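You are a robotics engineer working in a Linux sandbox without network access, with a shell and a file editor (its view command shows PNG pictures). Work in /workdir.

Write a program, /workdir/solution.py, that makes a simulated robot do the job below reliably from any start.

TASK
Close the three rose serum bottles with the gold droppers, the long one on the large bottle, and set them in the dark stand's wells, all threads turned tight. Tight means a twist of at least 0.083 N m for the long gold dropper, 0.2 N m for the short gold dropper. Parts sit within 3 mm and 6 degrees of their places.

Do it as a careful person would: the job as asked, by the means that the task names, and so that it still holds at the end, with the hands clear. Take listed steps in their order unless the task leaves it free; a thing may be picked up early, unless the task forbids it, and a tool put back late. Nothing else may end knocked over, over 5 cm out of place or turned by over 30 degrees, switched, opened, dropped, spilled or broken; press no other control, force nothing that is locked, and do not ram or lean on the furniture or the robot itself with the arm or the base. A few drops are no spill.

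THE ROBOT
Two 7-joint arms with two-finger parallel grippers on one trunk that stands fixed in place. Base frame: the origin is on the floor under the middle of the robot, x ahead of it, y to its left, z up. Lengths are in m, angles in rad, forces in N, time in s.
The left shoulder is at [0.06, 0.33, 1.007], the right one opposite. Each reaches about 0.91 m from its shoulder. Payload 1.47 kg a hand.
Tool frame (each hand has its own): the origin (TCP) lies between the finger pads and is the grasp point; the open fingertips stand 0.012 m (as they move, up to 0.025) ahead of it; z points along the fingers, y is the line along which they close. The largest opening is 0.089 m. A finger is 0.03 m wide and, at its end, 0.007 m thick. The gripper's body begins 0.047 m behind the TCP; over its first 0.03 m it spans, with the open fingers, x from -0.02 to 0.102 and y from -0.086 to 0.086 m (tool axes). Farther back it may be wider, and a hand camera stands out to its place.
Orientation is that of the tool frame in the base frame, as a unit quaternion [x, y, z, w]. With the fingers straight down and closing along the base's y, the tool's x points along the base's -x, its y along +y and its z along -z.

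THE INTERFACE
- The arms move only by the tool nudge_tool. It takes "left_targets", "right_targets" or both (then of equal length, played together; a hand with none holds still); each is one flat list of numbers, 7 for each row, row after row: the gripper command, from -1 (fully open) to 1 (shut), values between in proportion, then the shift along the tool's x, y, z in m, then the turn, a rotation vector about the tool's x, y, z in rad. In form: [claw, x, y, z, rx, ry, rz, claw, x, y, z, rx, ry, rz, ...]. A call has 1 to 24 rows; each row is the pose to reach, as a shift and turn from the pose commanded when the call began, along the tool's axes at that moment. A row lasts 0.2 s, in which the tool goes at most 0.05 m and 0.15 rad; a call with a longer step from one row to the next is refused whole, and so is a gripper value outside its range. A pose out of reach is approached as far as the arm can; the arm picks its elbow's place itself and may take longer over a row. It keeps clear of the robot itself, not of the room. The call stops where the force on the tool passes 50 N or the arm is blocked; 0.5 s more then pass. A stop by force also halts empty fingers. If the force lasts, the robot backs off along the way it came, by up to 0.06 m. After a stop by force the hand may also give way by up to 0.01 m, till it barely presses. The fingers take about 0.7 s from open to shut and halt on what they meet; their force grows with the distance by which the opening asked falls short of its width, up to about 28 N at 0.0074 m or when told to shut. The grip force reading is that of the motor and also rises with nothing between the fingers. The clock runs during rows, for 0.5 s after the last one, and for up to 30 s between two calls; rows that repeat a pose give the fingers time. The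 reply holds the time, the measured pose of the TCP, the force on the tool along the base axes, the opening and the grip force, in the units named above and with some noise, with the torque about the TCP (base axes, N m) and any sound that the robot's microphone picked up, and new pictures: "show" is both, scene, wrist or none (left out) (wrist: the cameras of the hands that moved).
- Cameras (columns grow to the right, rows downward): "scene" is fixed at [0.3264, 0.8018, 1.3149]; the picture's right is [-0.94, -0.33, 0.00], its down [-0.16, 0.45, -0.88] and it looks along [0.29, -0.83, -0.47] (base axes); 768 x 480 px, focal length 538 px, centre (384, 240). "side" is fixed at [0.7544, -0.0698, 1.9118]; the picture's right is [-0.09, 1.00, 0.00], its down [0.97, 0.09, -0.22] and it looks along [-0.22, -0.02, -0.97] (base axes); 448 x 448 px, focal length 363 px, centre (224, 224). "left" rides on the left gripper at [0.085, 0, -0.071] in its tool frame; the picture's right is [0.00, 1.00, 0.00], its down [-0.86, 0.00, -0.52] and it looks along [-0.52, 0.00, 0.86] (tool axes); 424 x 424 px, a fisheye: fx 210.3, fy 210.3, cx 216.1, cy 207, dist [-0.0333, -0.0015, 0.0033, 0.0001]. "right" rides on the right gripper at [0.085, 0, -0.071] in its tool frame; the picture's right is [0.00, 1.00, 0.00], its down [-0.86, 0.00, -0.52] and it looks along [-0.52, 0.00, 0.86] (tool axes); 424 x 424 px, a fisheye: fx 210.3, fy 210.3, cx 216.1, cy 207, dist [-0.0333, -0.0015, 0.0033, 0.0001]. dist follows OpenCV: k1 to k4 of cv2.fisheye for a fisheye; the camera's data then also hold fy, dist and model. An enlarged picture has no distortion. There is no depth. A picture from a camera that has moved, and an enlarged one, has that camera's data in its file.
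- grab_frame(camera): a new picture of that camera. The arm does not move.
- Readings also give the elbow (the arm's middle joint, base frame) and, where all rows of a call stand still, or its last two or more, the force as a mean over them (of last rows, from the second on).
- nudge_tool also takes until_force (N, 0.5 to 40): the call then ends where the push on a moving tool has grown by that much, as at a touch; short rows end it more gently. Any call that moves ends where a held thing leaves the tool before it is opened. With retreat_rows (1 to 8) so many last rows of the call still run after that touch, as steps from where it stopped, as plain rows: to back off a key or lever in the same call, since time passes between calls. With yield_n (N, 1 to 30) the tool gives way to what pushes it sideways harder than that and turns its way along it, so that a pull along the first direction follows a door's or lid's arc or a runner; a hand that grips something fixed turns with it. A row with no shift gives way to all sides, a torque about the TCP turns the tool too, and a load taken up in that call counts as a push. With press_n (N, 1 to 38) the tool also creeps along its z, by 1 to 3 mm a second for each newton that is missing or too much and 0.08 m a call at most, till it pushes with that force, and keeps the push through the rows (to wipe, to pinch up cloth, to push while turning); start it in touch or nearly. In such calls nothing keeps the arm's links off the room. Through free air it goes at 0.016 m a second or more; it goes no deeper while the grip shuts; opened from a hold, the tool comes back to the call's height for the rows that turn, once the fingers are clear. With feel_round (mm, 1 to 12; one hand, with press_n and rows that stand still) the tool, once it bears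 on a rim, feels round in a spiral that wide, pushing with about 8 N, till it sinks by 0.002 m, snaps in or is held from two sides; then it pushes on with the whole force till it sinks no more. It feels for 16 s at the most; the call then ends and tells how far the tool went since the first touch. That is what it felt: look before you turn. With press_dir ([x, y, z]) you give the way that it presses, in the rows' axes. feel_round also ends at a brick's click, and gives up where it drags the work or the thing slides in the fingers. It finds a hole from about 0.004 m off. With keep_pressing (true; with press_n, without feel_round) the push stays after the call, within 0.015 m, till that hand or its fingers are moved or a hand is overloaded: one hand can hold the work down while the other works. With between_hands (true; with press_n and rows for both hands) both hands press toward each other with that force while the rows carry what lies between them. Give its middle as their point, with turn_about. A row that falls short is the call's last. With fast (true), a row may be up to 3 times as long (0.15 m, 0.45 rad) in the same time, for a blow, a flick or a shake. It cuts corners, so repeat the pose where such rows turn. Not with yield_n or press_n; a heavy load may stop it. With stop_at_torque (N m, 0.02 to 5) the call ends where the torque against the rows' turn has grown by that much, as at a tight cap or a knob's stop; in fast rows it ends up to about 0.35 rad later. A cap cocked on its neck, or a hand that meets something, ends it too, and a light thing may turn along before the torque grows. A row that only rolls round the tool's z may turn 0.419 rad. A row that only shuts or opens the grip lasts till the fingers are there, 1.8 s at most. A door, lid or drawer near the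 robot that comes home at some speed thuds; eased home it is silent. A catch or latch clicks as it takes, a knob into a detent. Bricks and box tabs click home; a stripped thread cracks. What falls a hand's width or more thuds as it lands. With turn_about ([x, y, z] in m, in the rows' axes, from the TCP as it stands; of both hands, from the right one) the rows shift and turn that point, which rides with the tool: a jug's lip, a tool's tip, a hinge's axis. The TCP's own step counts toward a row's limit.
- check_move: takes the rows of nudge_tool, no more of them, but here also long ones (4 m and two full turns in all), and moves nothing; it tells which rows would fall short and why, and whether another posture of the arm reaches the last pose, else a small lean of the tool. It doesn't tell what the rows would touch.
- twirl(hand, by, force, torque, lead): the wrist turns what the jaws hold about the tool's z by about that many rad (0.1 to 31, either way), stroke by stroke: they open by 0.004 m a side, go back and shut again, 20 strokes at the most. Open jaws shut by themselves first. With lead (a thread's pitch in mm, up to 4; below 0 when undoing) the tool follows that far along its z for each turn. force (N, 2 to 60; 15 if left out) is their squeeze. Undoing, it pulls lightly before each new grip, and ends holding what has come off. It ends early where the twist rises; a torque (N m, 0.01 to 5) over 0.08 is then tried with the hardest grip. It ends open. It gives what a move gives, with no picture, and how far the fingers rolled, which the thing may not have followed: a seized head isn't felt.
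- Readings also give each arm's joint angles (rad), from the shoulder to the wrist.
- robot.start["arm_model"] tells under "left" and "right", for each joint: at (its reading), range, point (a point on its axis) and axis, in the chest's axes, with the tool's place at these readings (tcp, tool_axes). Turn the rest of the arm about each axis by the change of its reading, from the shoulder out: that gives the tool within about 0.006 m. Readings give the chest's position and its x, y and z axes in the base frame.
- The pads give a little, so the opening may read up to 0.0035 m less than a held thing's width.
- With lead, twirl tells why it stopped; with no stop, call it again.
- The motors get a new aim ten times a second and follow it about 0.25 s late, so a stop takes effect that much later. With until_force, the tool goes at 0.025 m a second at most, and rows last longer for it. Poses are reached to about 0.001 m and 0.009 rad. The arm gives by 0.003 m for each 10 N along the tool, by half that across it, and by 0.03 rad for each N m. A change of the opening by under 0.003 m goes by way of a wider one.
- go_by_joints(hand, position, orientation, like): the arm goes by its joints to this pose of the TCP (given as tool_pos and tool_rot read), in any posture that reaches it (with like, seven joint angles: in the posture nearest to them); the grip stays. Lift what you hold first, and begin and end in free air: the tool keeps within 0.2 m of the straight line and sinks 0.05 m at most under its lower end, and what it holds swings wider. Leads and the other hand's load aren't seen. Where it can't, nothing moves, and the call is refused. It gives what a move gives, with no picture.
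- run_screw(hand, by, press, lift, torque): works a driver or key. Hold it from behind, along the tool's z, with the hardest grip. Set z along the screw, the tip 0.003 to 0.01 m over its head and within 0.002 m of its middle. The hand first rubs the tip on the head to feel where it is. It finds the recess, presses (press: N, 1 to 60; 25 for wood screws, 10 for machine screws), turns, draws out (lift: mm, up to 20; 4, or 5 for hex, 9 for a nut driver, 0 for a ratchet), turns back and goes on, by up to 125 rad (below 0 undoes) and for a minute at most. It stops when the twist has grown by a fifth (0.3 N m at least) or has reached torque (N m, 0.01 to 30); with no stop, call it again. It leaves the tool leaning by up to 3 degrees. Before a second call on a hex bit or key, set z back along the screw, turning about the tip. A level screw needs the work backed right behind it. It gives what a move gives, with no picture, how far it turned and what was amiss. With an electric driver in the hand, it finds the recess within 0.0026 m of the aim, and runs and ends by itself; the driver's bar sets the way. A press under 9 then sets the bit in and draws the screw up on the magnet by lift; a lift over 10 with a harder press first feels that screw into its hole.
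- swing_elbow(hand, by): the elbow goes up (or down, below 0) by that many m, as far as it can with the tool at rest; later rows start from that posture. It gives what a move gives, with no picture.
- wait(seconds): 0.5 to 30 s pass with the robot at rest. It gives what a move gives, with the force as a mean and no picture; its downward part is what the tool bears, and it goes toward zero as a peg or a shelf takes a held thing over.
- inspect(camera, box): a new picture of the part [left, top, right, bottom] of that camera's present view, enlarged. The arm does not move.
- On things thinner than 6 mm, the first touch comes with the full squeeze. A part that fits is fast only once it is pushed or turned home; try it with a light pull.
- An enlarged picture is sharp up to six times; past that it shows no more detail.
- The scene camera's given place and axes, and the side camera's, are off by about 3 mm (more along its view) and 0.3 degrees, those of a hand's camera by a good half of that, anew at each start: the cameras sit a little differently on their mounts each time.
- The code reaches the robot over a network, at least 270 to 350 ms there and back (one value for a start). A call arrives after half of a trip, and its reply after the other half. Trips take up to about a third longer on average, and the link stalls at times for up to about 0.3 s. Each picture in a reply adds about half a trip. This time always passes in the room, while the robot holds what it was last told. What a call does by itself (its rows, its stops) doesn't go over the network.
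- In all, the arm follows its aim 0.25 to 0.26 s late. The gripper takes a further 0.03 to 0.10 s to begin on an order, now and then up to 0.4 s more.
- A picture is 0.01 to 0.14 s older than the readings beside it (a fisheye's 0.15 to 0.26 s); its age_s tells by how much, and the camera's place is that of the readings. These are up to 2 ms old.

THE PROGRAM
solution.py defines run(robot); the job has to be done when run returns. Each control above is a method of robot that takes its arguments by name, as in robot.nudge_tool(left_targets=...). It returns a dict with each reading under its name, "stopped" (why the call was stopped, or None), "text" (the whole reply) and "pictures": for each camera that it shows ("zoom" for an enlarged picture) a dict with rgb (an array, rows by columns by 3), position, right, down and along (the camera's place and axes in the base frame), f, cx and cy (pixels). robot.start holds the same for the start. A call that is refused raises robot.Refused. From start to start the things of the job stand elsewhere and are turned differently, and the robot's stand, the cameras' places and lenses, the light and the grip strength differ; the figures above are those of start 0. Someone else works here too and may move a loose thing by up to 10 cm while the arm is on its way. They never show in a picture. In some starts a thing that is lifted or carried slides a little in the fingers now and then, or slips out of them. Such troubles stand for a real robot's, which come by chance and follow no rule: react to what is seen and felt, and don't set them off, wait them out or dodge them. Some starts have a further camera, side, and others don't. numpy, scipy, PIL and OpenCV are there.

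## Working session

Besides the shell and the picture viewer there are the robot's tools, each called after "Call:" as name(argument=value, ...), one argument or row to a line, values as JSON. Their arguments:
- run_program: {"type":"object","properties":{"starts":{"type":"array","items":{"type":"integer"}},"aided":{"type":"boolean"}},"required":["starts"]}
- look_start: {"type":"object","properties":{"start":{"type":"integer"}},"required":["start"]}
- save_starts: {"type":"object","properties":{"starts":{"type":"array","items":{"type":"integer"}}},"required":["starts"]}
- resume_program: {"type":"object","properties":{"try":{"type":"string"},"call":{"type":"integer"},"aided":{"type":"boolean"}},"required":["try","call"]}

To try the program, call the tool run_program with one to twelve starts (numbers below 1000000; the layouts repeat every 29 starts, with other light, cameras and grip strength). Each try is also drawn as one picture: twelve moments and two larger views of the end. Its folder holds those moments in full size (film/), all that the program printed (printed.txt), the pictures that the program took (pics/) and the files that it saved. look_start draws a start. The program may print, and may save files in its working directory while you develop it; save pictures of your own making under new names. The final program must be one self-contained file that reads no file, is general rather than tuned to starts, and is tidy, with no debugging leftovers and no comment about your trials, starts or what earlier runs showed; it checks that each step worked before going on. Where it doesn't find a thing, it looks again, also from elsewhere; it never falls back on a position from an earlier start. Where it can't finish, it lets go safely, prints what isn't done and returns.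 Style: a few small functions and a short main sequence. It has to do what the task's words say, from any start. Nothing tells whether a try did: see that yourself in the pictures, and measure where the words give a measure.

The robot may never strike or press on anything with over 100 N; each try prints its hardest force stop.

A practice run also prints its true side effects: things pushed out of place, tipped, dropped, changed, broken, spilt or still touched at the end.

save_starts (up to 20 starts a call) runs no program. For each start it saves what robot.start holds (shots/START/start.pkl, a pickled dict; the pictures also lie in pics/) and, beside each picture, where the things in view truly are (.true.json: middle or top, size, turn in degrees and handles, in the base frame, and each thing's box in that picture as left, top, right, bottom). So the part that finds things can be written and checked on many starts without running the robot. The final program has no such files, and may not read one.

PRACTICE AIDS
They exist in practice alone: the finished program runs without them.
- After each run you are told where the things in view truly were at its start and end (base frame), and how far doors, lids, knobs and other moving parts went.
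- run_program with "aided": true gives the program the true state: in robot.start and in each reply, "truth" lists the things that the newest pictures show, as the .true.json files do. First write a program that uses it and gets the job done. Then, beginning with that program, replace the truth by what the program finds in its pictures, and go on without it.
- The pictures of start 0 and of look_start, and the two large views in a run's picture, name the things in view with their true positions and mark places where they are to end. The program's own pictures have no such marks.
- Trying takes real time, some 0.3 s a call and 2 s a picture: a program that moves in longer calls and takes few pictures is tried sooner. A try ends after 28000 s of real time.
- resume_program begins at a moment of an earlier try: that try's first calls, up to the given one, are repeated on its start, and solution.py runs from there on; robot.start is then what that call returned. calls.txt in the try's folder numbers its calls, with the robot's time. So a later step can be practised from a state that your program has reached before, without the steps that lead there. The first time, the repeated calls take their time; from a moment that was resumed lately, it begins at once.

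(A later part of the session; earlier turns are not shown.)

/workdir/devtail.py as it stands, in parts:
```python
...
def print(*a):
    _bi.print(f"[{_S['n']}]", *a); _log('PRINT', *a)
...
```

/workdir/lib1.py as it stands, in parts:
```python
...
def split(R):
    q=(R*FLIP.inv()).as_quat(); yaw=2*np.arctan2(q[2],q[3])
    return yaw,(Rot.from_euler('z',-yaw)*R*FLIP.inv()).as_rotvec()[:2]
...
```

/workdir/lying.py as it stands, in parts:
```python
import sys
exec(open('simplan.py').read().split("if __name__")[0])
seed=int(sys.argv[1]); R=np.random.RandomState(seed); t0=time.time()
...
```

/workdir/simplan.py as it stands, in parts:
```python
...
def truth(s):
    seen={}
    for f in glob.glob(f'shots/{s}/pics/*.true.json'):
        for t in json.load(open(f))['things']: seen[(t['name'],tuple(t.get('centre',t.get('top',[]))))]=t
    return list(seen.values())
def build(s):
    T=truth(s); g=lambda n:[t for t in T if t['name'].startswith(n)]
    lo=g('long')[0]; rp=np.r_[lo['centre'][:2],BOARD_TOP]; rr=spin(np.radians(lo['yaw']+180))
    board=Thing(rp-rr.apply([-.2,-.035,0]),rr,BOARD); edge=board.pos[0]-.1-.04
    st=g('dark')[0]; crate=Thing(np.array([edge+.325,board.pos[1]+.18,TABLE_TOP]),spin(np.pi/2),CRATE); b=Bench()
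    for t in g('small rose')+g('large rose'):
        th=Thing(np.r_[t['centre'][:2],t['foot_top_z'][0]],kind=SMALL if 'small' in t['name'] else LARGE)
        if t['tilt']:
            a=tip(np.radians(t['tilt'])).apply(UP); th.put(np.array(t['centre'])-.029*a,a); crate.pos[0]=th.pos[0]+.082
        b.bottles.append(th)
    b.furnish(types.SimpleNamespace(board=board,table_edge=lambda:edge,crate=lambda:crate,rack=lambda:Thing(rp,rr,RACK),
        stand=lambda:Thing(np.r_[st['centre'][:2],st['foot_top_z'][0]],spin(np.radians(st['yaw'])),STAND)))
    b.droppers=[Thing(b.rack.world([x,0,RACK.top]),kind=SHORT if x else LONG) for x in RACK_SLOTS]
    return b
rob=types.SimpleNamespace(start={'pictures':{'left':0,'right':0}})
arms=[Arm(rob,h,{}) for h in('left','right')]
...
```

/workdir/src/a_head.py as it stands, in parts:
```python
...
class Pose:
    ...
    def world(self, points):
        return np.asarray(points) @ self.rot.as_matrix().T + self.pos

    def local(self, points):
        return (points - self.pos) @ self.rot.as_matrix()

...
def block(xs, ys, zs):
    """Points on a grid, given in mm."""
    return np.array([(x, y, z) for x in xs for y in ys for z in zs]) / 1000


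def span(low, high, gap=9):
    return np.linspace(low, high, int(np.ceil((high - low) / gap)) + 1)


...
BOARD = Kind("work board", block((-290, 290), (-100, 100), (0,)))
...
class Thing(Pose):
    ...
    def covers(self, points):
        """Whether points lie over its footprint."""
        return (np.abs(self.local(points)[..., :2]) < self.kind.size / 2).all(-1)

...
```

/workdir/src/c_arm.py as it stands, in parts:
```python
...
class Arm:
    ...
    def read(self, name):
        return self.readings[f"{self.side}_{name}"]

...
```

Call:
run_program(
  starts=[58,59,60,61,62,63,64,65,66,67,68,69],
)

```text
start 58: the program ran to its end; ended at 2922 s after 1263 calls; force stops 0; side effects: none; picture: runs/020_start58/film.png
truly, at the start (base frame, m): dark wooden stand middle [0.682, 0.311, 0.773], turned -95.0 degrees; large rose serum bottle middle [0.581, 0.007, 0.819], turned -16.0 degrees; small rose serum bottle middle [0.594, 0.199, 0.792], turned 134.0 degrees; small rose serum bottle middle [0.546, 0.225, 0.784], turned 81.0 degrees; long gold dropper middle [0.71, -0.167, 0.831], turned -91.0 degrees; short gold dropper middle [0.711, -0.119, 0.857], turned -91.0 degrees; short gold dropper middle [0.709, -0.215, 0.857], turned -91.0 degrees
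truly, at the end (base frame, m): dark wooden stand middle [0.683, 0.312, 0.774], turned -95.0 degrees; large rose serum bottle middle [0.686, 0.364, 0.822], turned -9.0 degrees; small rose serum bottle middle [0.681, 0.171, 0.792], turned -78.0 degrees; small rose serum bottle middle [0.682, 0.303, 0.801], turned 97.0 degrees; long gold dropper middle [0.686, 0.365, 0.829], turned 117.0 degrees; short gold dropper middle [0.681, 0.171, 0.797], turned -124.0 degrees; short gold dropper middle [0.682, 0.303, 0.807], turned 108.0 degrees; dropper teat middle [0.686, 0.373, 0.895], slid to -0.0 (shut 0.0, open 0.002); dropper teat middle [0.687, 0.37, 0.896], slid to -0.0 (shut 0.0, open 0.002)
truly, parts that move: dropper teat slides from 0 (shut) to 2 (open) mm: -0 at the start, -0 to -0 on the way, -0 at the end; kitchen scale tare button slides from 0 (shut) to 2 (open) mm: -0 at the start, -0 to -0 on the way, -0 at the end; heat knob turns from 0 (shut) to 180 (open) degrees: 0 at the start, 0 to 0 on the way, 0 at the end; stir knob turns from 0 (shut) to 180 (open) degrees: 0 at the start, 0 to 0 on the way, 0 at the end
Trouble: some of the work is left
Trouble: the stand is not where it was
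Trouble: the stand is not where it was
Trouble: the stand is not where it was
Trouble: the stand is not where it was
Trouble: the stand is not where it was
Trouble: the stand is not where it was
Trouble: the small bottle did not go home
Not done: a long dropper was not found; a large bottle is not closed tight; a large bottle is not in its well; a small bottle is not in its well; a small bottle is not in its well

start 59: the program ran to its end; ended at 1161 s after 484 calls; force stops 0; side effects: none; picture: runs/020_start59/film.png
truly, at the start (base frame, m): dark wooden stand middle [0.653, 0.086, 0.773], turned -42.0 degrees; large rose serum bottle middle [0.664, 0.322, 0.819], turned -57.0 degrees; small rose serum bottle middle [0.531, -0.025, 0.792], turned 133.0 degrees; small rose serum bottle middle [0.609, -0.035, 0.792], turned 13.0 degrees; long gold dropper middle [0.661, -0.139, 0.831], turned -87.0 degrees; short gold dropper middle [0.659, -0.091, 0.857], turned -87.0 degrees; short gold dropper middle [0.664, -0.187, 0.857], turned -87.0 degrees; dropper teat middle [0.664, -0.185, 0.896], slid to -0.0 (shut 0.0, open 0.002); dropper teat middle [0.661, -0.137, 0.898], slid to -0.0 (shut 0.0, open 0.002); dropper teat middle [0.659, -0.089, 0.896], slid to -0.0 (shut 0.0, open 0.002); pipette holder middle [0.661, -0.139, 0.815], turned -87.0 degrees; cream work board middle [0.615, 0.059, 0.759], turned -87.0 degrees
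truly, at the end (base frame, m): dark wooden stand middle [0.654, 0.085, 0.773], turned -42.0 degrees; large rose serum bottle middle [0.619, 0.117, 0.826], turned -66.0 degrees; small rose serum bottle middle [0.662, 0.079, 0.799], turned 147.0 degrees; small rose serum bottle middle [0.695, 0.046, 0.799], turned -76.0 degrees; long gold dropper middle [0.619, 0.117, 0.833], turned 142.0 degrees; short gold dropper middle [0.695, 0.046, 0.804], turned 52.0 degrees; short gold dropper middle [0.662, 0.079, 0.804], turned 70.0 degrees
truly, parts that move: dropper teat slides from 0 (shut) to 2 (open) mm: -0 at the start, -0 to 0.4 on the way, -0 at the end; kitchen scale tare button slides from 0 (shut) to 2 (open) mm: -0 at the start, -0 to -0 on the way, -0 at the end

start 60: the program ran to its end; ended at 1213 s after 520 calls; force stops 0; side effects: none; picture: runs/020_start60/film.png
truly, at the start (base frame, m): dark wooden stand middle [0.662, -0.075, 0.773], turned -179.0 degrees; large rose serum bottle middle [0.753, 0.175, 0.819], turned -80.0 degrees; small rose serum bottle middle [0.686, 0.18, 0.792], turned 12.0 degrees; small rose serum bottle middle [0.608, 0.07, 0.792], turned -29.0 degrees; long gold dropper middle [0.71, -0.235, 0.831], turned -90.0 degrees; short gold dropper middle [0.71, -0.187, 0.857], turned -90.0 degrees; short gold dropper middle [0.709, -0.283, 0.857], turned -90.0 degrees; dropper teat middle [0.71, -0.233, 0.898], slid to -0.0 (shut 0.0, open 0.002); dropper teat middle [0.71, -0.237, 0.898], slid to -0.0 (shut 0.0, open 0.002); dropper teat middle [0.71, -0.189, 0.896], slid to -0.0 (shut 0.0, open 0.002); dropper teat middle [0.71, -0.185, 0.896], slid to -0.0 (shut 0.0, open 0.002); dropper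 teat middle [0.709, -0.281, 0.896], slid to -0.0 (shut 0.0, open 0.002); dropper teat middle [0.709, -0.285, 0.896], slid to -0.0 (shut 0.0, open 0.002); pipette holder middle [0.71, -0.235, 0.815], turned -90.0 degrees; cream work board middle [0.676, -0.035, 0.759], turned -90.0 degrees
truly, at the end (base frame, m): dark wooden stand middle [0.662, -0.075, 0.773], turned -179.0 degrees; large rose serum bottle middle [0.707, -0.074, 0.826], turned -110.0 degrees; small rose serum bottle middle [0.605, -0.076, 0.799], turned -9.0 degrees; small rose serum bottle middle [0.651, -0.076, 0.799], turned -39.0 degrees; long gold dropper middle [0.707, -0.074, 0.833], turned 48.0 degrees; short gold dropper middle [0.605, -0.076, 0.804], turned 120.0 degrees; short gold dropper middle [0.651, -0.076, 0.804], turned 52.0 degrees
truly, parts that move: dropper teat slides from 0 (shut) to 2 (open) mm: -0 at the start, -0 to -0 on the way, -0 at the end; kitchen scale tare button slides from 0 (shut) to 2 (open) mm: -0 at the start, -0 to -0 on the way, -0 at the end

start 61: the program ran to its end; ended at 1143 s after 456 calls; force stops 0; side effects: none; picture: runs/020_start61/film.png
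truly, at the start (base frame, m): dark wooden stand middle [0.536, 0.157, 0.773], turned -142.0 degrees; large rose serum bottle middle [0.508, 0.339, 0.819], turned -180.0 degrees; small rose serum bottle middle [0.63, 0.354, 0.792], turned 160.0 degrees; small rose serum bottle middle [0.495, 0.035, 0.792], turned 131.0 degrees; long gold dropper middle [0.586, -0.118, 0.831], turned -91.0 degrees; short gold dropper middle [0.586, -0.07, 0.857], turned -91.0 degrees; short gold dropper middle [0.585, -0.166, 0.857], turned -91.0 degrees; dropper teat middle [0.586, -0.116, 0.898], slid to -0.0 (shut 0.0, open 0.002); dropper teat middle [0.586, -0.068, 0.896], slid to -0.0 (shut 0.0, open 0.002); dropper teat middle [0.585, -0.164, 0.896], slid to -0.0 (shut 0.0, open 0.002); cream work board middle [0.553, 0.083, 0.759], turned -91.0 degrees; pipette holder middle [0.586, -0.118, 0.815], turned -91.0 degrees; empty spare bottle middle [0.734, 0.271, 0.79], turned -50.0 degrees; empty spare bottle middle [0.734, 0.312, 0.79], turned -90.0 degrees; dropper teat middle [0.7, 0.376, 0.766], slid to -0.0 (shut 0.0, open 0.002); dropper teat middle [0.7, 0.38, 0.765], slid to -0.0 (shut 0.0, open 0.002)
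truly, at the end (base frame, m): dark wooden stand middle [0.536, 0.157, 0.773], turned -142.0 degrees; large rose serum bottle middle [0.572, 0.186, 0.826], turned 165.0 degrees; small rose serum bottle middle [0.528, 0.149, 0.799], turned 138.0 degrees; small rose serum bottle middle [0.491, 0.122, 0.799], turned 132.0 degrees; long gold dropper middle [0.572, 0.186, 0.833], turned 141.0 degrees; short gold dropper middle [0.491, 0.122, 0.804], turned 75.0 degrees; short gold dropper middle [0.528, 0.149, 0.804], turned 84.0 degrees; dropper teat middle [0.57, 0.187, 0.9], slid to -0.0 (shut 0.0, open 0.002); dropper teat middle [0.573, 0.184, 0.9], slid to -0.0 (shut 0.0, open 0.002)
truly, parts that move: dropper teat slides from 0 (shut) to 2 (open) mm: -0 at the start, -0 to -0 on the way, -0 at the end; kitchen scale tare button slides from 0 (shut) to 2 (open) mm: -0 at the start, -0 to -0 on the way, -0 at the end; stir knob turns from 0 (shut) to 180 (open) degrees: 0 at the start, 0 to 0 on the way, 0 at the end

start 62: the program ran to its end; ended at 1262 s after 527 calls; force stops 0; side effects: none; picture: runs/020_start62/film.png
truly, at the start (base frame, m): dark wooden stand middle [0.584, -0.036, 0.773], turned 73.0 degrees; large rose serum bottle middle [0.497, 0.032, 0.819], turned -94.0 degrees; small rose serum bottle middle [0.639, 0.162, 0.792], turned 120.0 degrees; small rose serum bottle middle [0.61, 0.248, 0.792], turned 65.0 degrees; long gold dropper middle [0.593, -0.22, 0.831], turned -93.0 degrees; short gold dropper middle [0.595, -0.172, 0.857], turned -93.0 degrees; short gold dropper middle [0.591, -0.268, 0.857], turned -93.0 degrees; dropper teat middle [0.593, -0.218, 0.898], slid to -0.0 (shut 0.0, open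 0.002); dropper teat middle [0.591, -0.266, 0.896], slid to -0.0 (shut 0.0, open 0.002); dropper teat middle [0.595, -0.17, 0.896], slid to -0.0 (shut 0.0, open 0.002); pipette holder middle [0.593, -0.22, 0.815], turned -93.0 degrees; cream work board middle [0.567, -0.019, 0.759], turned -93.0 degrees; kitchen scale tare button middle [0.729, -0.155, 0.774], slid to -0.0 (shut 0.0, open 0.002)
truly, at the end (base frame, m): dark wooden stand middle [0.585, -0.036, 0.773], turned 74.0 degrees; large rose serum bottle middle [0.574, -0.08, 0.826], turned -113.0 degrees; small rose serum bottle middle [0.602, 0.018, 0.799], turned 104.0 degrees; small rose serum bottle middle [0.589, -0.024, 0.799], turned 46.0 degrees; long gold dropper middle [0.574, -0.08, 0.833], turned 102.0 degrees; short gold dropper middle [0.602, 0.018, 0.804], turned 90.0 degrees; short gold dropper middle [0.589, -0.024, 0.804], turned 62.0 degrees
truly, parts that move: dropper teat slides from 0 (shut) to 2 (open) mm: -0 at the start, -0 to -0 on the way, -0 at the end; kitchen scale tare button slides from 0 (shut) to 2 (open) mm: -0 at the start, -0 to -0 on the way, -0 at the end
Trouble: the left hand was stopped on its way (stopped in row 10 (left hand): the held thing left the tool; the commanded pose is now the measured one)

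start 63: the program ran to its end; ended at 1343 s after 547 calls; force stops 0; side effects: spilled 9 ml or g; something was spilt; picture: runs/020_start63/film.png
truly, at the start (base frame, m): dark wooden stand middle [0.628, -0.079, 0.773], turned 99.0 degrees; large rose serum bottle middle [0.593, 0.143, 0.819], turned -56.0 degrees; small rose serum bottle middle [0.54, -0.096, 0.792], turned -68.0 degrees; small rose serum bottle middle [0.675, 0.235, 0.784], turned -17.0 degrees; long gold dropper middle [0.634, -0.285, 0.831], turned -91.0 degrees; short gold dropper middle [0.635, -0.237, 0.857], turned -91.0 degrees; short gold dropper middle [0.634, -0.333, 0.857], turned -91.0 degrees; dropper teat middle [0.634, -0.331, 0.896], slid to -0.0 (shut 0.0, open 0.002); dropper teat middle [0.634, -0.283, 0.898], slid to -0.0 (shut 0.0, open 0.002); dropper teat middle [0.635, -0.235, 0.896], slid to -0.0 (shut 0.0, open 0.002); pipette holder middle [0.634, -0.285, 0.815], turned -91.0 degrees; cream work board middle [0.602, -0.085, 0.759], turned -91.0 degrees; kitchen scale tare button middle [0.779, -0.255, 0.774], slid to -0.0 (shut 0.0, open 0.002)
truly, at the end (base frame, m): dark wooden stand middle [0.628, -0.08, 0.773], turned 98.0 degrees; large rose serum bottle middle [0.635, -0.123, 0.826], turned -90.0 degrees; small rose serum bottle middle [0.626, -0.067, 0.799], turned -89.0 degrees; small rose serum bottle middle [0.62, -0.023, 0.799], turned 32.0 degrees; long gold dropper middle [0.635, -0.123, 0.833], turned 92.0 degrees; short gold dropper middle [0.62, -0.023, 0.804], turned 63.0 degrees; short gold dropper middle [0.626, -0.067, 0.804], turned 161.0 degrees
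truly, parts that move: dropper teat slides from 0 (shut) to 2 (open) mm: -0 at the start, -0 to -0 on the way, -0 at the end; kitchen scale tare button slides from 0 (shut) to 2 (open) mm: -0 at the start, -0 to -0 on the way, -0 at the end
Trouble: the left hand was stopped on its way (stopped in row 8 (left hand): the held thing left the tool; the commanded pose is now the measured one)

start 64: the program ran to its end; ended at 1105 s after 476 calls; force stops 0; side effects: none; picture: runs/020_start64/film.png
truly, at the start (base frame, m): dark wooden stand middle [0.586, 0.179, 0.773], turned 117.0 degrees; large rose serum bottle middle [0.67, 0.315, 0.819], turned -101.0 degrees; small rose serum bottle middle [0.614, 0.395, 0.792], turned -37.0 degrees; small rose serum bottle middle [0.562, 0.05, 0.792], turned 173.0 degrees; long gold dropper middle [0.65, -0.07, 0.831], turned -88.0 degrees; short gold dropper middle [0.648, -0.022, 0.857], turned -88.0 degrees; short gold dropper middle [0.651, -0.118, 0.857], turned -88.0 degrees; cream work board middle [0.607, 0.129, 0.759], turned -88.0 degrees; dropper teat middle [0.648, -0.02, 0.896], slid to -0.0 (shut 0.0, open 0.002); dropper teat middle [0.648, -0.024, 0.896], slid to -0.0 (shut 0.0, open 0.002); dropper teat middle [0.75, 0.376, 0.766], slid to -0.0 (shut 0.0, open 0.002); dropper teat middle [0.75, 0.38, 0.765], slid to -0.0 (shut 0.0, open 0.002); dropper teat middle [0.75, 0.414, 0.766], slid to -0.0 (shut 0.0, open 0.002); dropper teat middle [0.749, 0.417, 0.765], slid to -0.0 (shut 0.0, open 0.002); empty spare bottle middle [0.784, 0.312, 0.79], turned -90.0 degrees; empty spare bottle middle [0.784, 0.271, 0.79], turned -50.0 degrees
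truly, at the end (base frame, m): dark wooden stand middle [0.587, 0.179, 0.773], turned 117.0 degrees; large rose serum bottle middle [0.607, 0.14, 0.826], turned -120.0 degrees; small rose serum bottle middle [0.581, 0.19, 0.799], turned -63.0 degrees; small rose serum bottle middle [0.56, 0.229, 0.799], turned 163.0 degrees; long gold dropper middle [0.607, 0.14, 0.833], turned 118.0 degrees; short gold dropper middle [0.56, 0.229, 0.804], turned 69.0 degrees; short gold dropper middle [0.581, 0.19, 0.804], turned 87.0 degrees; dropper teat middle [0.561, 0.231, 0.843], slid to -0.0 (shut 0.0, open 0.002); dropper teat middle [0.559, 0.227, 0.843], slid to -0.0 (shut 0.0, open 0.002)
truly, parts that move: dropper teat slides from 0 (shut) to 2 (open) mm: -0 at the start, -0 to -0 on the way, -0 at the end; kitchen scale tare button slides from 0 (shut) to 2 (open) mm: -0 at the start, -0 to -0 on the way, -0 at the end

start 65: the program ran to its end; ended at 1183 s after 498 calls; force stops 0; side effects: none; picture: runs/020_start65/film.png
truly, at the start (base frame, m): dark wooden stand middle [0.551, -0.076, 0.773], turned 90.0 degrees; large rose serum bottle middle [0.696, 0.322, 0.819], turned 125.0 degrees; small rose serum bottle middle [0.67, 0.105, 0.792], turned 161.0 degrees; small rose serum bottle middle [0.512, 0.347, 0.792], turned 166.0 degrees; long gold dropper middle [0.642, -0.063, 0.831], turned -89.0 degrees; short gold dropper middle [0.641, -0.015, 0.857], turned -89.0 degrees; short gold dropper middle [0.643, -0.111, 0.857], turned -89.0 degrees; dropper teat middle [0.643, -0.113, 0.896], slid to -0.0 (shut 0.0, open 0.002); dropper teat middle [0.642, -0.065, 0.898], slid to -0.0 (shut 0.0, open 0.002); dropper teat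 middle [0.641, -0.017, 0.896], slid to -0.0 (shut 0.0, open 0.002); pipette holder middle [0.642, -0.063, 0.815], turned -89.0 degrees; cream work board middle [0.604, 0.137, 0.759], turned -89.0 degrees
truly, at the end (base frame, m): dark wooden stand middle [0.552, -0.076, 0.773], turned 90.0 degrees; large rose serum bottle middle [0.552, -0.122, 0.826], turned 80.0 degrees; small rose serum bottle middle [0.553, -0.019, 0.799], turned 123.0 degrees; small rose serum bottle middle [0.551, -0.064, 0.799], turned 113.0 degrees; long gold dropper middle [0.552, -0.122, 0.833], turned 96.0 degrees; short gold dropper middle [0.553, -0.019, 0.804], turned 29.0 degrees; short gold dropper middle [0.551, -0.064, 0.804], turned 41.0 degrees
truly, parts that move: dropper teat slides from 0 (shut) to 2 (open) mm: -0 at the start, -0 to -0 on the way, -0 at the end; kitchen scale tare button slides from 0 (shut) to 2 (open) mm: -0 at the start, -0 to -0 on the way, -0 at the end

start 66: the program ran to its end; ended at 1317 s after 578 calls; force stops 0; side effects: none; picture: runs/020_start66/film.png
truly, at the start (base frame, m): dark wooden stand middle [0.609, 0.169, 0.773], turned 111.0 degrees; large rose serum bottle middle [0.563, 0.323, 0.819], turned 100.0 degrees; small rose serum bottle middle [0.618, -0.063, 0.792], turned 79.0 degrees; small rose serum bottle middle [0.785, 0.222, 0.776], turned -83.0 degrees; long gold dropper middle [0.693, -0.104, 0.831], turned -90.0 degrees; short gold dropper middle [0.692, -0.056, 0.857], turned -90.0 degrees; short gold dropper middle [0.693, -0.152, 0.857], turned -90.0 degrees; cream work board middle [0.657, 0.096, 0.759], turned -90.0 degrees; dropper teat middle [0.692, -0.054, 0.896], slid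 to -0.0 (shut 0.0, open 0.002); dropper teat middle [0.692, -0.058, 0.896], slid to -0.0 (shut 0.0, open 0.002); dropper teat middle [0.693, -0.102, 0.898], slid to -0.0 (shut 0.0, open 0.002); dropper teat middle [0.693, -0.106, 0.898], slid to -0.0 (shut 0.0, open 0.002); dropper teat middle [0.693, -0.15, 0.896], slid to -0.0 (shut 0.0, open 0.002); dropper teat middle [0.693, -0.154, 0.896], slid to -0.0 (shut 0.0, open 0.002); pipette holder middle [0.693, -0.104, 0.815], turned -90.0 degrees
truly, at the end (base frame, m): dark wooden stand middle [0.61, 0.169, 0.773], turned 111.0 degrees; large rose serum bottle middle [0.626, 0.126, 0.826], turned 85.0 degrees; small rose serum bottle middle [0.589, 0.223, 0.799], turned 106.0 degrees; small rose serum bottle middle [0.604, 0.18, 0.799], turned 0.0 degrees; long gold dropper middle [0.626, 0.126, 0.833], turned 124.0 degrees; short gold dropper middle [0.589, 0.223, 0.804], turned 76.0 degrees; short gold dropper middle [0.604, 0.18, 0.804], turned 89.0 degrees; dropper teat middle [0.589, 0.225, 0.843], slid to -0.0 (shut 0.0, open 0.002); dropper teat middle [0.588, 0.221, 0.843], slid to -0.0 (shut 0.0, open 0.002)
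truly, parts that move: dropper teat slides from 0 (shut) to 2 (open) mm: -0 at the start, -0 to -0 on the way, -0 at the end; kitchen scale tare button slides from 0 (shut) to 2 (open) mm: -0 at the start, -0 to -0 on the way, -0 at the end
Trouble: the right hand was stopped on its way (stopped in row 7 (right hand): the held thing left the tool; the commanded pose is now the measured one)

start 67: the program ran to its end; ended at 1020 s after 432 calls; force stops 0; side effects: none; picture: runs/020_start67/film.png
truly, at the start (base frame, m): dark wooden stand middle [0.695, 0.055, 0.773], turned -171.0 degrees; large rose serum bottle middle [0.754, 0.193, 0.819], turned 115.0 degrees; small rose serum bottle middle [0.587, -0.06, 0.792], turned 142.0 degrees; small rose serum bottle middle [0.772, 0.249, 0.792], turned -169.0 degrees; long gold dropper middle [0.691, -0.177, 0.831], turned -93.0 degrees; short gold dropper middle [0.693, -0.129, 0.857], turned -93.0 degrees; short gold dropper middle [0.688, -0.225, 0.857], turned -93.0 degrees; dropper teat middle [0.688, -0.223, 0.896], slid to -0.0 (shut 0.0, open 0.002); dropper teat middle [0.688, -0.227, 0.896], slid to -0.0 (shut 0.0, open 0.002); dropper teat middle [0.691, -0.179, 0.898], slid to -0.0 (shut 0.0, open 0.002); dropper teat middle [0.691, -0.175, 0.898], slid to -0.0 (shut 0.0, open 0.002); dropper teat middle [0.693, -0.131, 0.896], slid to -0.0 (shut 0.0, open 0.002); dropper teat middle [0.693, -0.127, 0.896], slid to -0.0 (shut 0.0, open 0.002); pipette holder middle [0.691, -0.177, 0.815], turned -93.0 degrees
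truly, at the end (base frame, m): dark wooden stand middle [0.695, 0.055, 0.773], turned -171.0 degrees; large rose serum bottle middle [0.739, 0.061, 0.826], turned 115.0 degrees; small rose serum bottle middle [0.683, 0.052, 0.799], turned 157.0 degrees; small rose serum bottle middle [0.64, 0.045, 0.799], turned -136.0 degrees; long gold dropper middle [0.739, 0.061, 0.833], turned 122.0 degrees; short gold dropper middle [0.64, 0.045, 0.804], turned 82.0 degrees; short gold dropper middle [0.683, 0.052, 0.804], turned 74.0 degrees
truly, parts that move: dropper teat slides from 0 (shut) to 2 (open) mm: -0 at the start, -0 to -0 on the way, -0 at the end; kitchen scale tare button slides from 0 (shut) to 2 (open) mm: -0 at the start, -0 to -0 on the way, -0 at the end

start 68: the program ran to its end; ended at 1181 s after 498 calls; force stops 0; side effects: none; picture: runs/020_start68/film.png
truly, at the start (base frame, m): dark wooden stand middle [0.728, 0.084, 0.773], turned -101.0 degrees; large rose serum bottle middle [0.581, 0.298, 0.819], turned 170.0 degrees; small rose serum bottle middle [0.637, 0.072, 0.792], turned -131.0 degrees; small rose serum bottle middle [0.643, 0.144, 0.792], turned -9.0 degrees; long gold dropper middle [0.7, -0.145, 0.831], turned -88.0 degrees; short gold dropper middle [0.698, -0.097, 0.857], turned -88.0 degrees; short gold dropper middle [0.702, -0.193, 0.857], turned -88.0 degrees; dropper teat middle [0.7, -0.143, 0.898], slid to -0.0 (shut 0.0, open 0.002); dropper teat middle [0.7, -0.147, 0.898], slid to -0.0 (shut 0.0, open 0.002); cream work board middle [0.657, 0.054, 0.759], turned -88.0 degrees; dropper teat middle [0.698, -0.099, 0.896], slid to -0.0 (shut 0.0, open 0.002); dropper teat middle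 [0.698, -0.095, 0.896], slid to -0.0 (shut 0.0, open 0.002); dropper teat middle [0.701, -0.191, 0.896], slid to -0.0 (shut 0.0, open 0.002); dropper teat middle [0.702, -0.195, 0.896], slid to -0.0 (shut 0.0, open 0.002); pipette holder middle [0.7, -0.145, 0.815], turned -88.0 degrees
truly, at the end (base frame, m): dark wooden stand middle [0.728, 0.085, 0.773], turned -101.0 degrees; large rose serum bottle middle [0.738, 0.13, 0.826], turned 155.0 degrees; small rose serum bottle middle [0.718, 0.029, 0.799], turned -71.0 degrees; small rose serum bottle middle [0.727, 0.073, 0.799], turned -10.0 degrees; long gold dropper middle [0.738, 0.13, 0.833], turned 141.0 degrees; short gold dropper middle [0.718, 0.029, 0.804], turned 117.0 degrees; short gold dropper middle [0.727, 0.073, 0.804], turned 77.0 degrees
truly, parts that move: dropper teat slides from 0 (shut) to 2 (open) mm: -0 at the start, -0 to -0 on the way, -0 at the end; kitchen scale tare button slides from 0 (shut) to 2 (open) mm: -0 at the start, -0 to -0 on the way, -0 at the end

start 69: the program ran to its end; ended at 1273 s after 543 calls; force stops 0; side effects: none; picture: runs/020_start69/film.png
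truly, at the start (base frame, m): dark wooden stand middle [0.471, -0.128, 0.773], turned 90.0 degrees; large rose serum bottle middle [0.476, 0.015, 0.819], turned 122.0 degrees; small rose serum bottle middle [0.546, 0.137, 0.792], turned -159.0 degrees; small rose serum bottle middle [0.488, 0.079, 0.792], turned 75.0 degrees; long gold dropper middle [0.56, -0.253, 0.831], turned -90.0 degrees; short gold dropper middle [0.56, -0.205, 0.857], turned -90.0 degrees; short gold dropper middle [0.56, -0.301, 0.857], turned -90.0 degrees; dropper teat middle [0.56, -0.299, 0.896], slid to -0.0 (shut 0.0, open 0.002); dropper teat middle [0.56, -0.255, 0.898], slid to -0.0 (shut 0.0, open 0.002); dropper teat middle [0.56, -0.251, 0.898], slid to -0.0 (shut 0.0, open 0.002); dropper teat middle [0.56, -0.203, 0.896], slid to -0.0 (shut 0.0, open 0.002); pipette holder middle [0.56, -0.253, 0.815], turned -90.0 degrees; cream work board middle [0.525, -0.053, 0.759], turned -90.0 degrees; lab beaker middle [0.715, -0.315, 0.802], turned -90.0 degrees; kitchen scale tare button middle [0.679, -0.205, 0.774], slid to -0.0 (shut 0.0, open 0.002); white stir bar middle [0.705, -0.44, 0.767], turned -60.0 degrees
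truly, at the end (base frame, m): dark wooden stand middle [0.471, -0.128, 0.773], turned 90.0 degrees; large rose serum bottle middle [0.471, -0.173, 0.826], turned 122.0 degrees; small rose serum bottle middle [0.472, -0.072, 0.799], turned 155.0 degrees; small rose serum bottle middle [0.471, -0.116, 0.799], turned 45.0 degrees; long gold dropper middle [0.471, -0.173, 0.833], turned 80.0 degrees; short gold dropper middle [0.472, -0.072, 0.804], turned 85.0 degrees; short gold dropper middle [0.471, -0.116, 0.804], turned 47.0 degrees; dropper teat middle [0.471, -0.175, 0.9], slid to -0.0 (shut 0.0, open 0.002); pipette holder middle [0.56, -0.253, 0.815], turned -90.0 degrees; labelled stock bottle's dropper middle [0.715, 0.388, 0.818], turned -95.0 degrees
truly, parts that move: dropper teat slides from 0 (shut) to 2 (open) mm: -0 at the start, -0 to -0 on the way, -0 at the end; kitchen scale tare button slides from 0 (shut) to 2 (open) mm: -0 at the start, -0 to -0 on the way, -0 at the end; heat knob turns from 0 (shut) to 180 (open) degrees: 0 at the start, 0 to 0 on the way, 0 at the end
```

View /workdir/runs/020_start58/film.png

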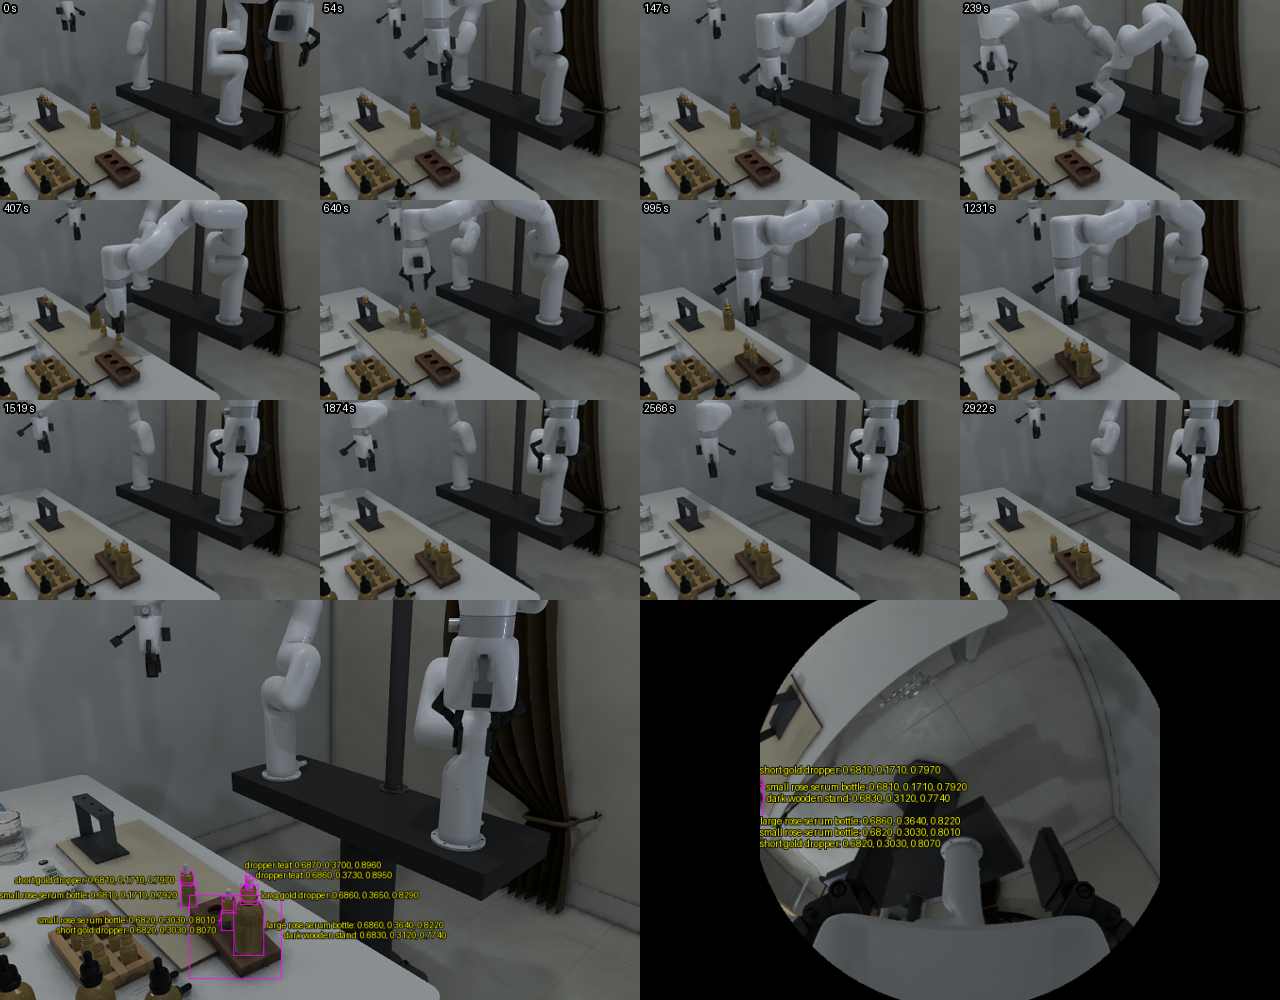

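```bash
cd /workdir; ls runs/020_start58 runs/020_start58/film; ls runs/020_start58/pics | grep png | sed -n '55,90p' | tr '\n' ' '; ls runs | grep -E "start(0|29)$"; grep -h -E "FIT STAND|FIT CLARGE" runs/*_start29/log.txt runs/010_start0/log.txt 2>/dev/null | tail -12 | cut -c1-190
```

```text
runs/020_start58:
calls.txt
film
film.png
pics
printed.txt
solution.py

runs/020_start58/film:
00_0s.png
01_54s.png
02_147s.png
03_239s.png
04_407s.png
05_640s.png
06_995s.png
07_1231s.png
08_1519s.png
09_1874s.png
10_2566s.png
11_2922s.png
1047_zoom.png 1050_left.png 1052_left.png 1054_left.png 1057_left.png 1059_left.png 1064_right.png 1067_right.png 1069_right.png 106_zoom.png 1072_right.png 1074_right.png 1076_zoom.png 1078_zoom.png 1081_zoom.png 1083_zoom.png 1086_left.png 1088_left.png 108_zoom.png 1090_left.png 1093_left.png 1095_left.png 1100_right.png 1102_right.png 1104_right.png 1107_right.png 1109_right.png 1111_zoom.png 1113_zoom.png 1118_zoom.png 1120_zoom.png 1122_zoom.png 1124_zoom.png 1126_zoom.png 1128_zoom.png 1130_left.png 006_start0
010_start0
   FIT STAND [0.682  0.3108 0.763 ] moved [ 1.3 -0.1  1.4] tilt 0.0 sc [0.5  0.49] err [-0.  -0.2 -0. ] true [0.682, 0.311, 0.773] tilt 0 yaw -95.0 d278_037
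   FIT STAND [0.6822 0.311  0.7631] moved [0.2 0.2 0.2] tilt 0.0 sc [0.45 0.44] err [ 0.2 -0.   0.1] true [0.682, 0.311, 0.773] tilt 0 yaw -95.0 d304_041
   FIT STAND [0.6837 0.3108 0.7644] moved [ 1.5 -0.2  1.3] tilt 0.0 sc [0.33 0.37] err [ 1.7 -0.2  1.4] true [0.682, 0.311, 0.773] tilt 0 yaw -95.0 d331_045
   FIT STAND [0.682  0.3104 0.7624] moved [-1.7 -0.4 -2.1] tilt 0.0 sc [0.39 0.35] err [-1.   0.4 -0.6] true [0.683, 0.31, 0.773] tilt 0 yaw -94.0 d359_049
   FIT CLARGE [0.5803 0.0066 0.7629] moved [ 0.3 -0.2 -0.1] tilt 0.0 sc [0.46 0.54] err [-0.7 -0.4 -0.1] true [0.581, 0.007, 0.819] tilt 0 yaw -15.0 d363_050
   FIT CLARGE [0.686  0.3556 0.8575] moved [ 3.5  0.  -3.1] tilt 3.3 sc [0.45] err [-0.2 -0.3 -3.6] true [0.683, 0.356, 0.917] tilt 0 yaw 15.0 d370_051
   FIT CLARGE [0.6853 0.3561 0.7695] moved [ 0.4  0.3 -0.3] tilt 0.0 sc [0.56 0.52] err [ 0.3  0.1 -0.5] true [0.685, 0.356, 0.826] tilt 0 yaw 15.0 d381_052
   FIT STAND [0.6804 0.2966 0.7558] moved [ -1.6 -13.8  -6.6] tilt 0.0 sc [0.14 0.18] err [ -2.6 -13.4  -7.2] true [0.683, 0.31, 0.773] tilt 0 yaw -94.0 d385_053
   FIT CLARGE [0.6848 0.356  0.7688] moved [0.6 0.8 1.1] tilt 0.0 sc [0.55 0.48] err [-0.2 -0.  -1.2] true [0.685, 0.356, 0.826] tilt 0 yaw 15.0 d420_062
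   FIT STAND [0.6825 0.3108 0.7631] moved [0.8 1.6 7.1] tilt 0.0 sc [0.25 0.25] err [-0.5  0.8  0.1] true [0.683, 0.31, 0.773] tilt 0 yaw -94.0 d432_067
   FIT CLARGE [0.6851 0.3561 0.7693] moved [0.8 1.1 1.7] tilt 0.0 sc [0.55 0.48] err [ 0.1  0.1 -0.7] true [0.685, 0.356, 0.826] tilt 0 yaw 15.0 d468_076
   FIT STAND [0.6822 0.3102 0.7628] moved [0.5 0.8 7.9] tilt 0.0 sc [0.27 0.26] err [-0.8  0.2 -0.2] true [0.683, 0.31, 0.773] tilt 0 yaw -94.0 d480_081
```

View /workdir/runs/020_start63/film.png

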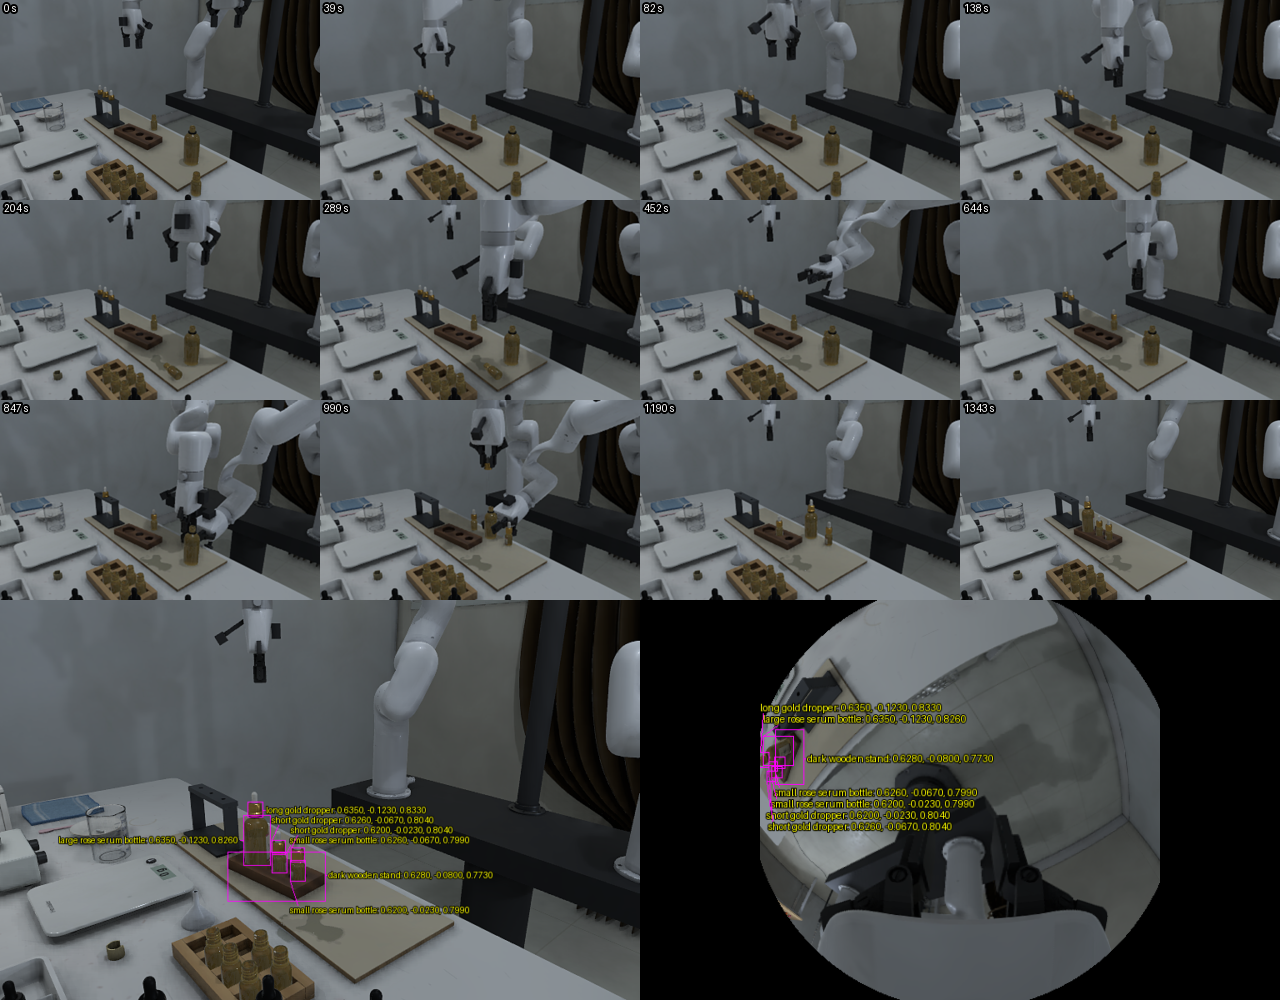

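```bash
cd /workdir; cat > t.py <<'EOF'
exec(open('simplan.py').read().split("rob=types")[0])
for s in range(29):
    b=build(s); st=b.stand; T=[t for t in truth(s) if t['name'].startswith('dark')][0]
    def margin(p): return 1000*(BOARD.size/2-np.abs(b.board.local(p)[:2])).min()
    on=b.board.covers(st.world(block(span(-85,85),span(-36,36),(0,)))).mean()
    m=[max(margin(st.world([x,0,0])),-99) for x in (0,-.045,.045)]
    if on<1: print(s,'on %.2f'%on,'centre %.0f ends %.0f %.0f'%tuple(m),'z',T['foot_top_z'],'tilt',T['tilt'],T['centre'],T['yaw'])
EOF
python t.py; sed -n '55,100p' runs/020_start63/calls.txt | tr '\n' ';'
```

```text
0 on 0.57 centre 13 ends -32 57 z [0.763, 0.783] tilt 0 [0.682, 0.311, 0.773] -95.0
1 on 0.94 centre 61 ends 93 29 z [0.763, 0.783] tilt 0 [0.653, 0.086, 0.773] -42.0
3 on 0.98 centre 80 ends 85 45 z [0.763, 0.783] tilt 0 [0.536, 0.157, 0.773] -142.0
7 on 0.95 centre 44 ends 34 45 z [0.763, 0.783] tilt 0 [0.551, -0.076, 0.773] 90.0
8 on 0.96 centre 51 ends 67 35 z [0.763, 0.783] tilt 0 [0.609, 0.169, 0.773] 111.0
9 on 0.92 centre 73 ends 29 83 z [0.763, 0.783] tilt 0 [0.695, 0.055, 0.773] -171.0
10 on 0.86 centre 29 ends 19 39 z [0.763, 0.783] tilt 0 [0.728, 0.084, 0.773] -101.0
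14 on 0.85 centre 28 ends 36 20 z [0.763, 0.783] tilt 0 [0.592, 0.152, 0.773] -101.0
16 on 0.94 centre 71 ends 31 89 z [0.763, 0.783] tilt 0 [0.638, 0.056, 0.773] 151.0
19 on 0.00 centre -70 ends -74 -66 z [0.755, 0.775] tilt 0 [0.645, -0.317, 0.765] 6.0
20 on 0.69 centre 37 ends 3 24 z [0.763, 0.783] tilt 0 [0.601, 0.349, 0.773] -49.0
21 on 0.71 centre 17 ends 12 22 z [0.763, 0.783] tilt 0 [0.592, -0.22, 0.773] -83.0
24 on 0.92 centre 57 ends 88 26 z [0.763, 0.783] tilt 0 [0.705, 0.042, 0.773] 48.0
27 on 0.99 centre 53 ends 42 63 z [0.763, 0.783] tilt 0 [0.657, 0.263, 0.773] 105.0
55 128.9 s inspect;56 133.7 s nudge_tool;57 138.3 s nudge_tool;58 138.7 s inspect;59 142.7 s nudge_tool;60 143.0 s inspect;61 148.5 s nudge_tool;62 152.2 s go_by_joints;63 157.9 s nudge_tool;64 158.2 s inspect;65 162.3 s nudge_tool;66 162.6 s inspect;67 164.9 s nudge_tool;68 170.5 s nudge_tool;69 173.0 s nudge_tool;70 174.2 s nudge_tool;71 175.9 s nudge_tool;72 178.2 s nudge_tool;73 180.6 s nudge_tool;74 181.8 s nudge_tool;75 184.1 s nudge_tool;76 188.3 s nudge_tool;77 189.9 s go_by_joints;78 192.8 s nudge_tool;79 193.1 s grab_frame;80 195.4 s nudge_tool;81 195.7 s grab_frame;82 198.1 s nudge_tool;83 198.5 s grab_frame;84 204.3 s nudge_tool;85 205.6 s nudge_tool;86 205.9 s grab_frame;87 208.7 s nudge_tool;88 209.1 s grab_frame;89 214.9 s nudge_tool;90 216.8 s nudge_tool;91 218.6 s go_by_joints;92 221.5 s nudge_tool;93 221.8 s grab_frame;94 224.1 s nudge_tool;95 224.4 s grab_frame;96 226.9 s nudge_tool;97 227.2 s grab_frame;98 233.0 s nudge_tool;99 234.3 s nudge_tool;100 234.6 s grab_frame;
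```

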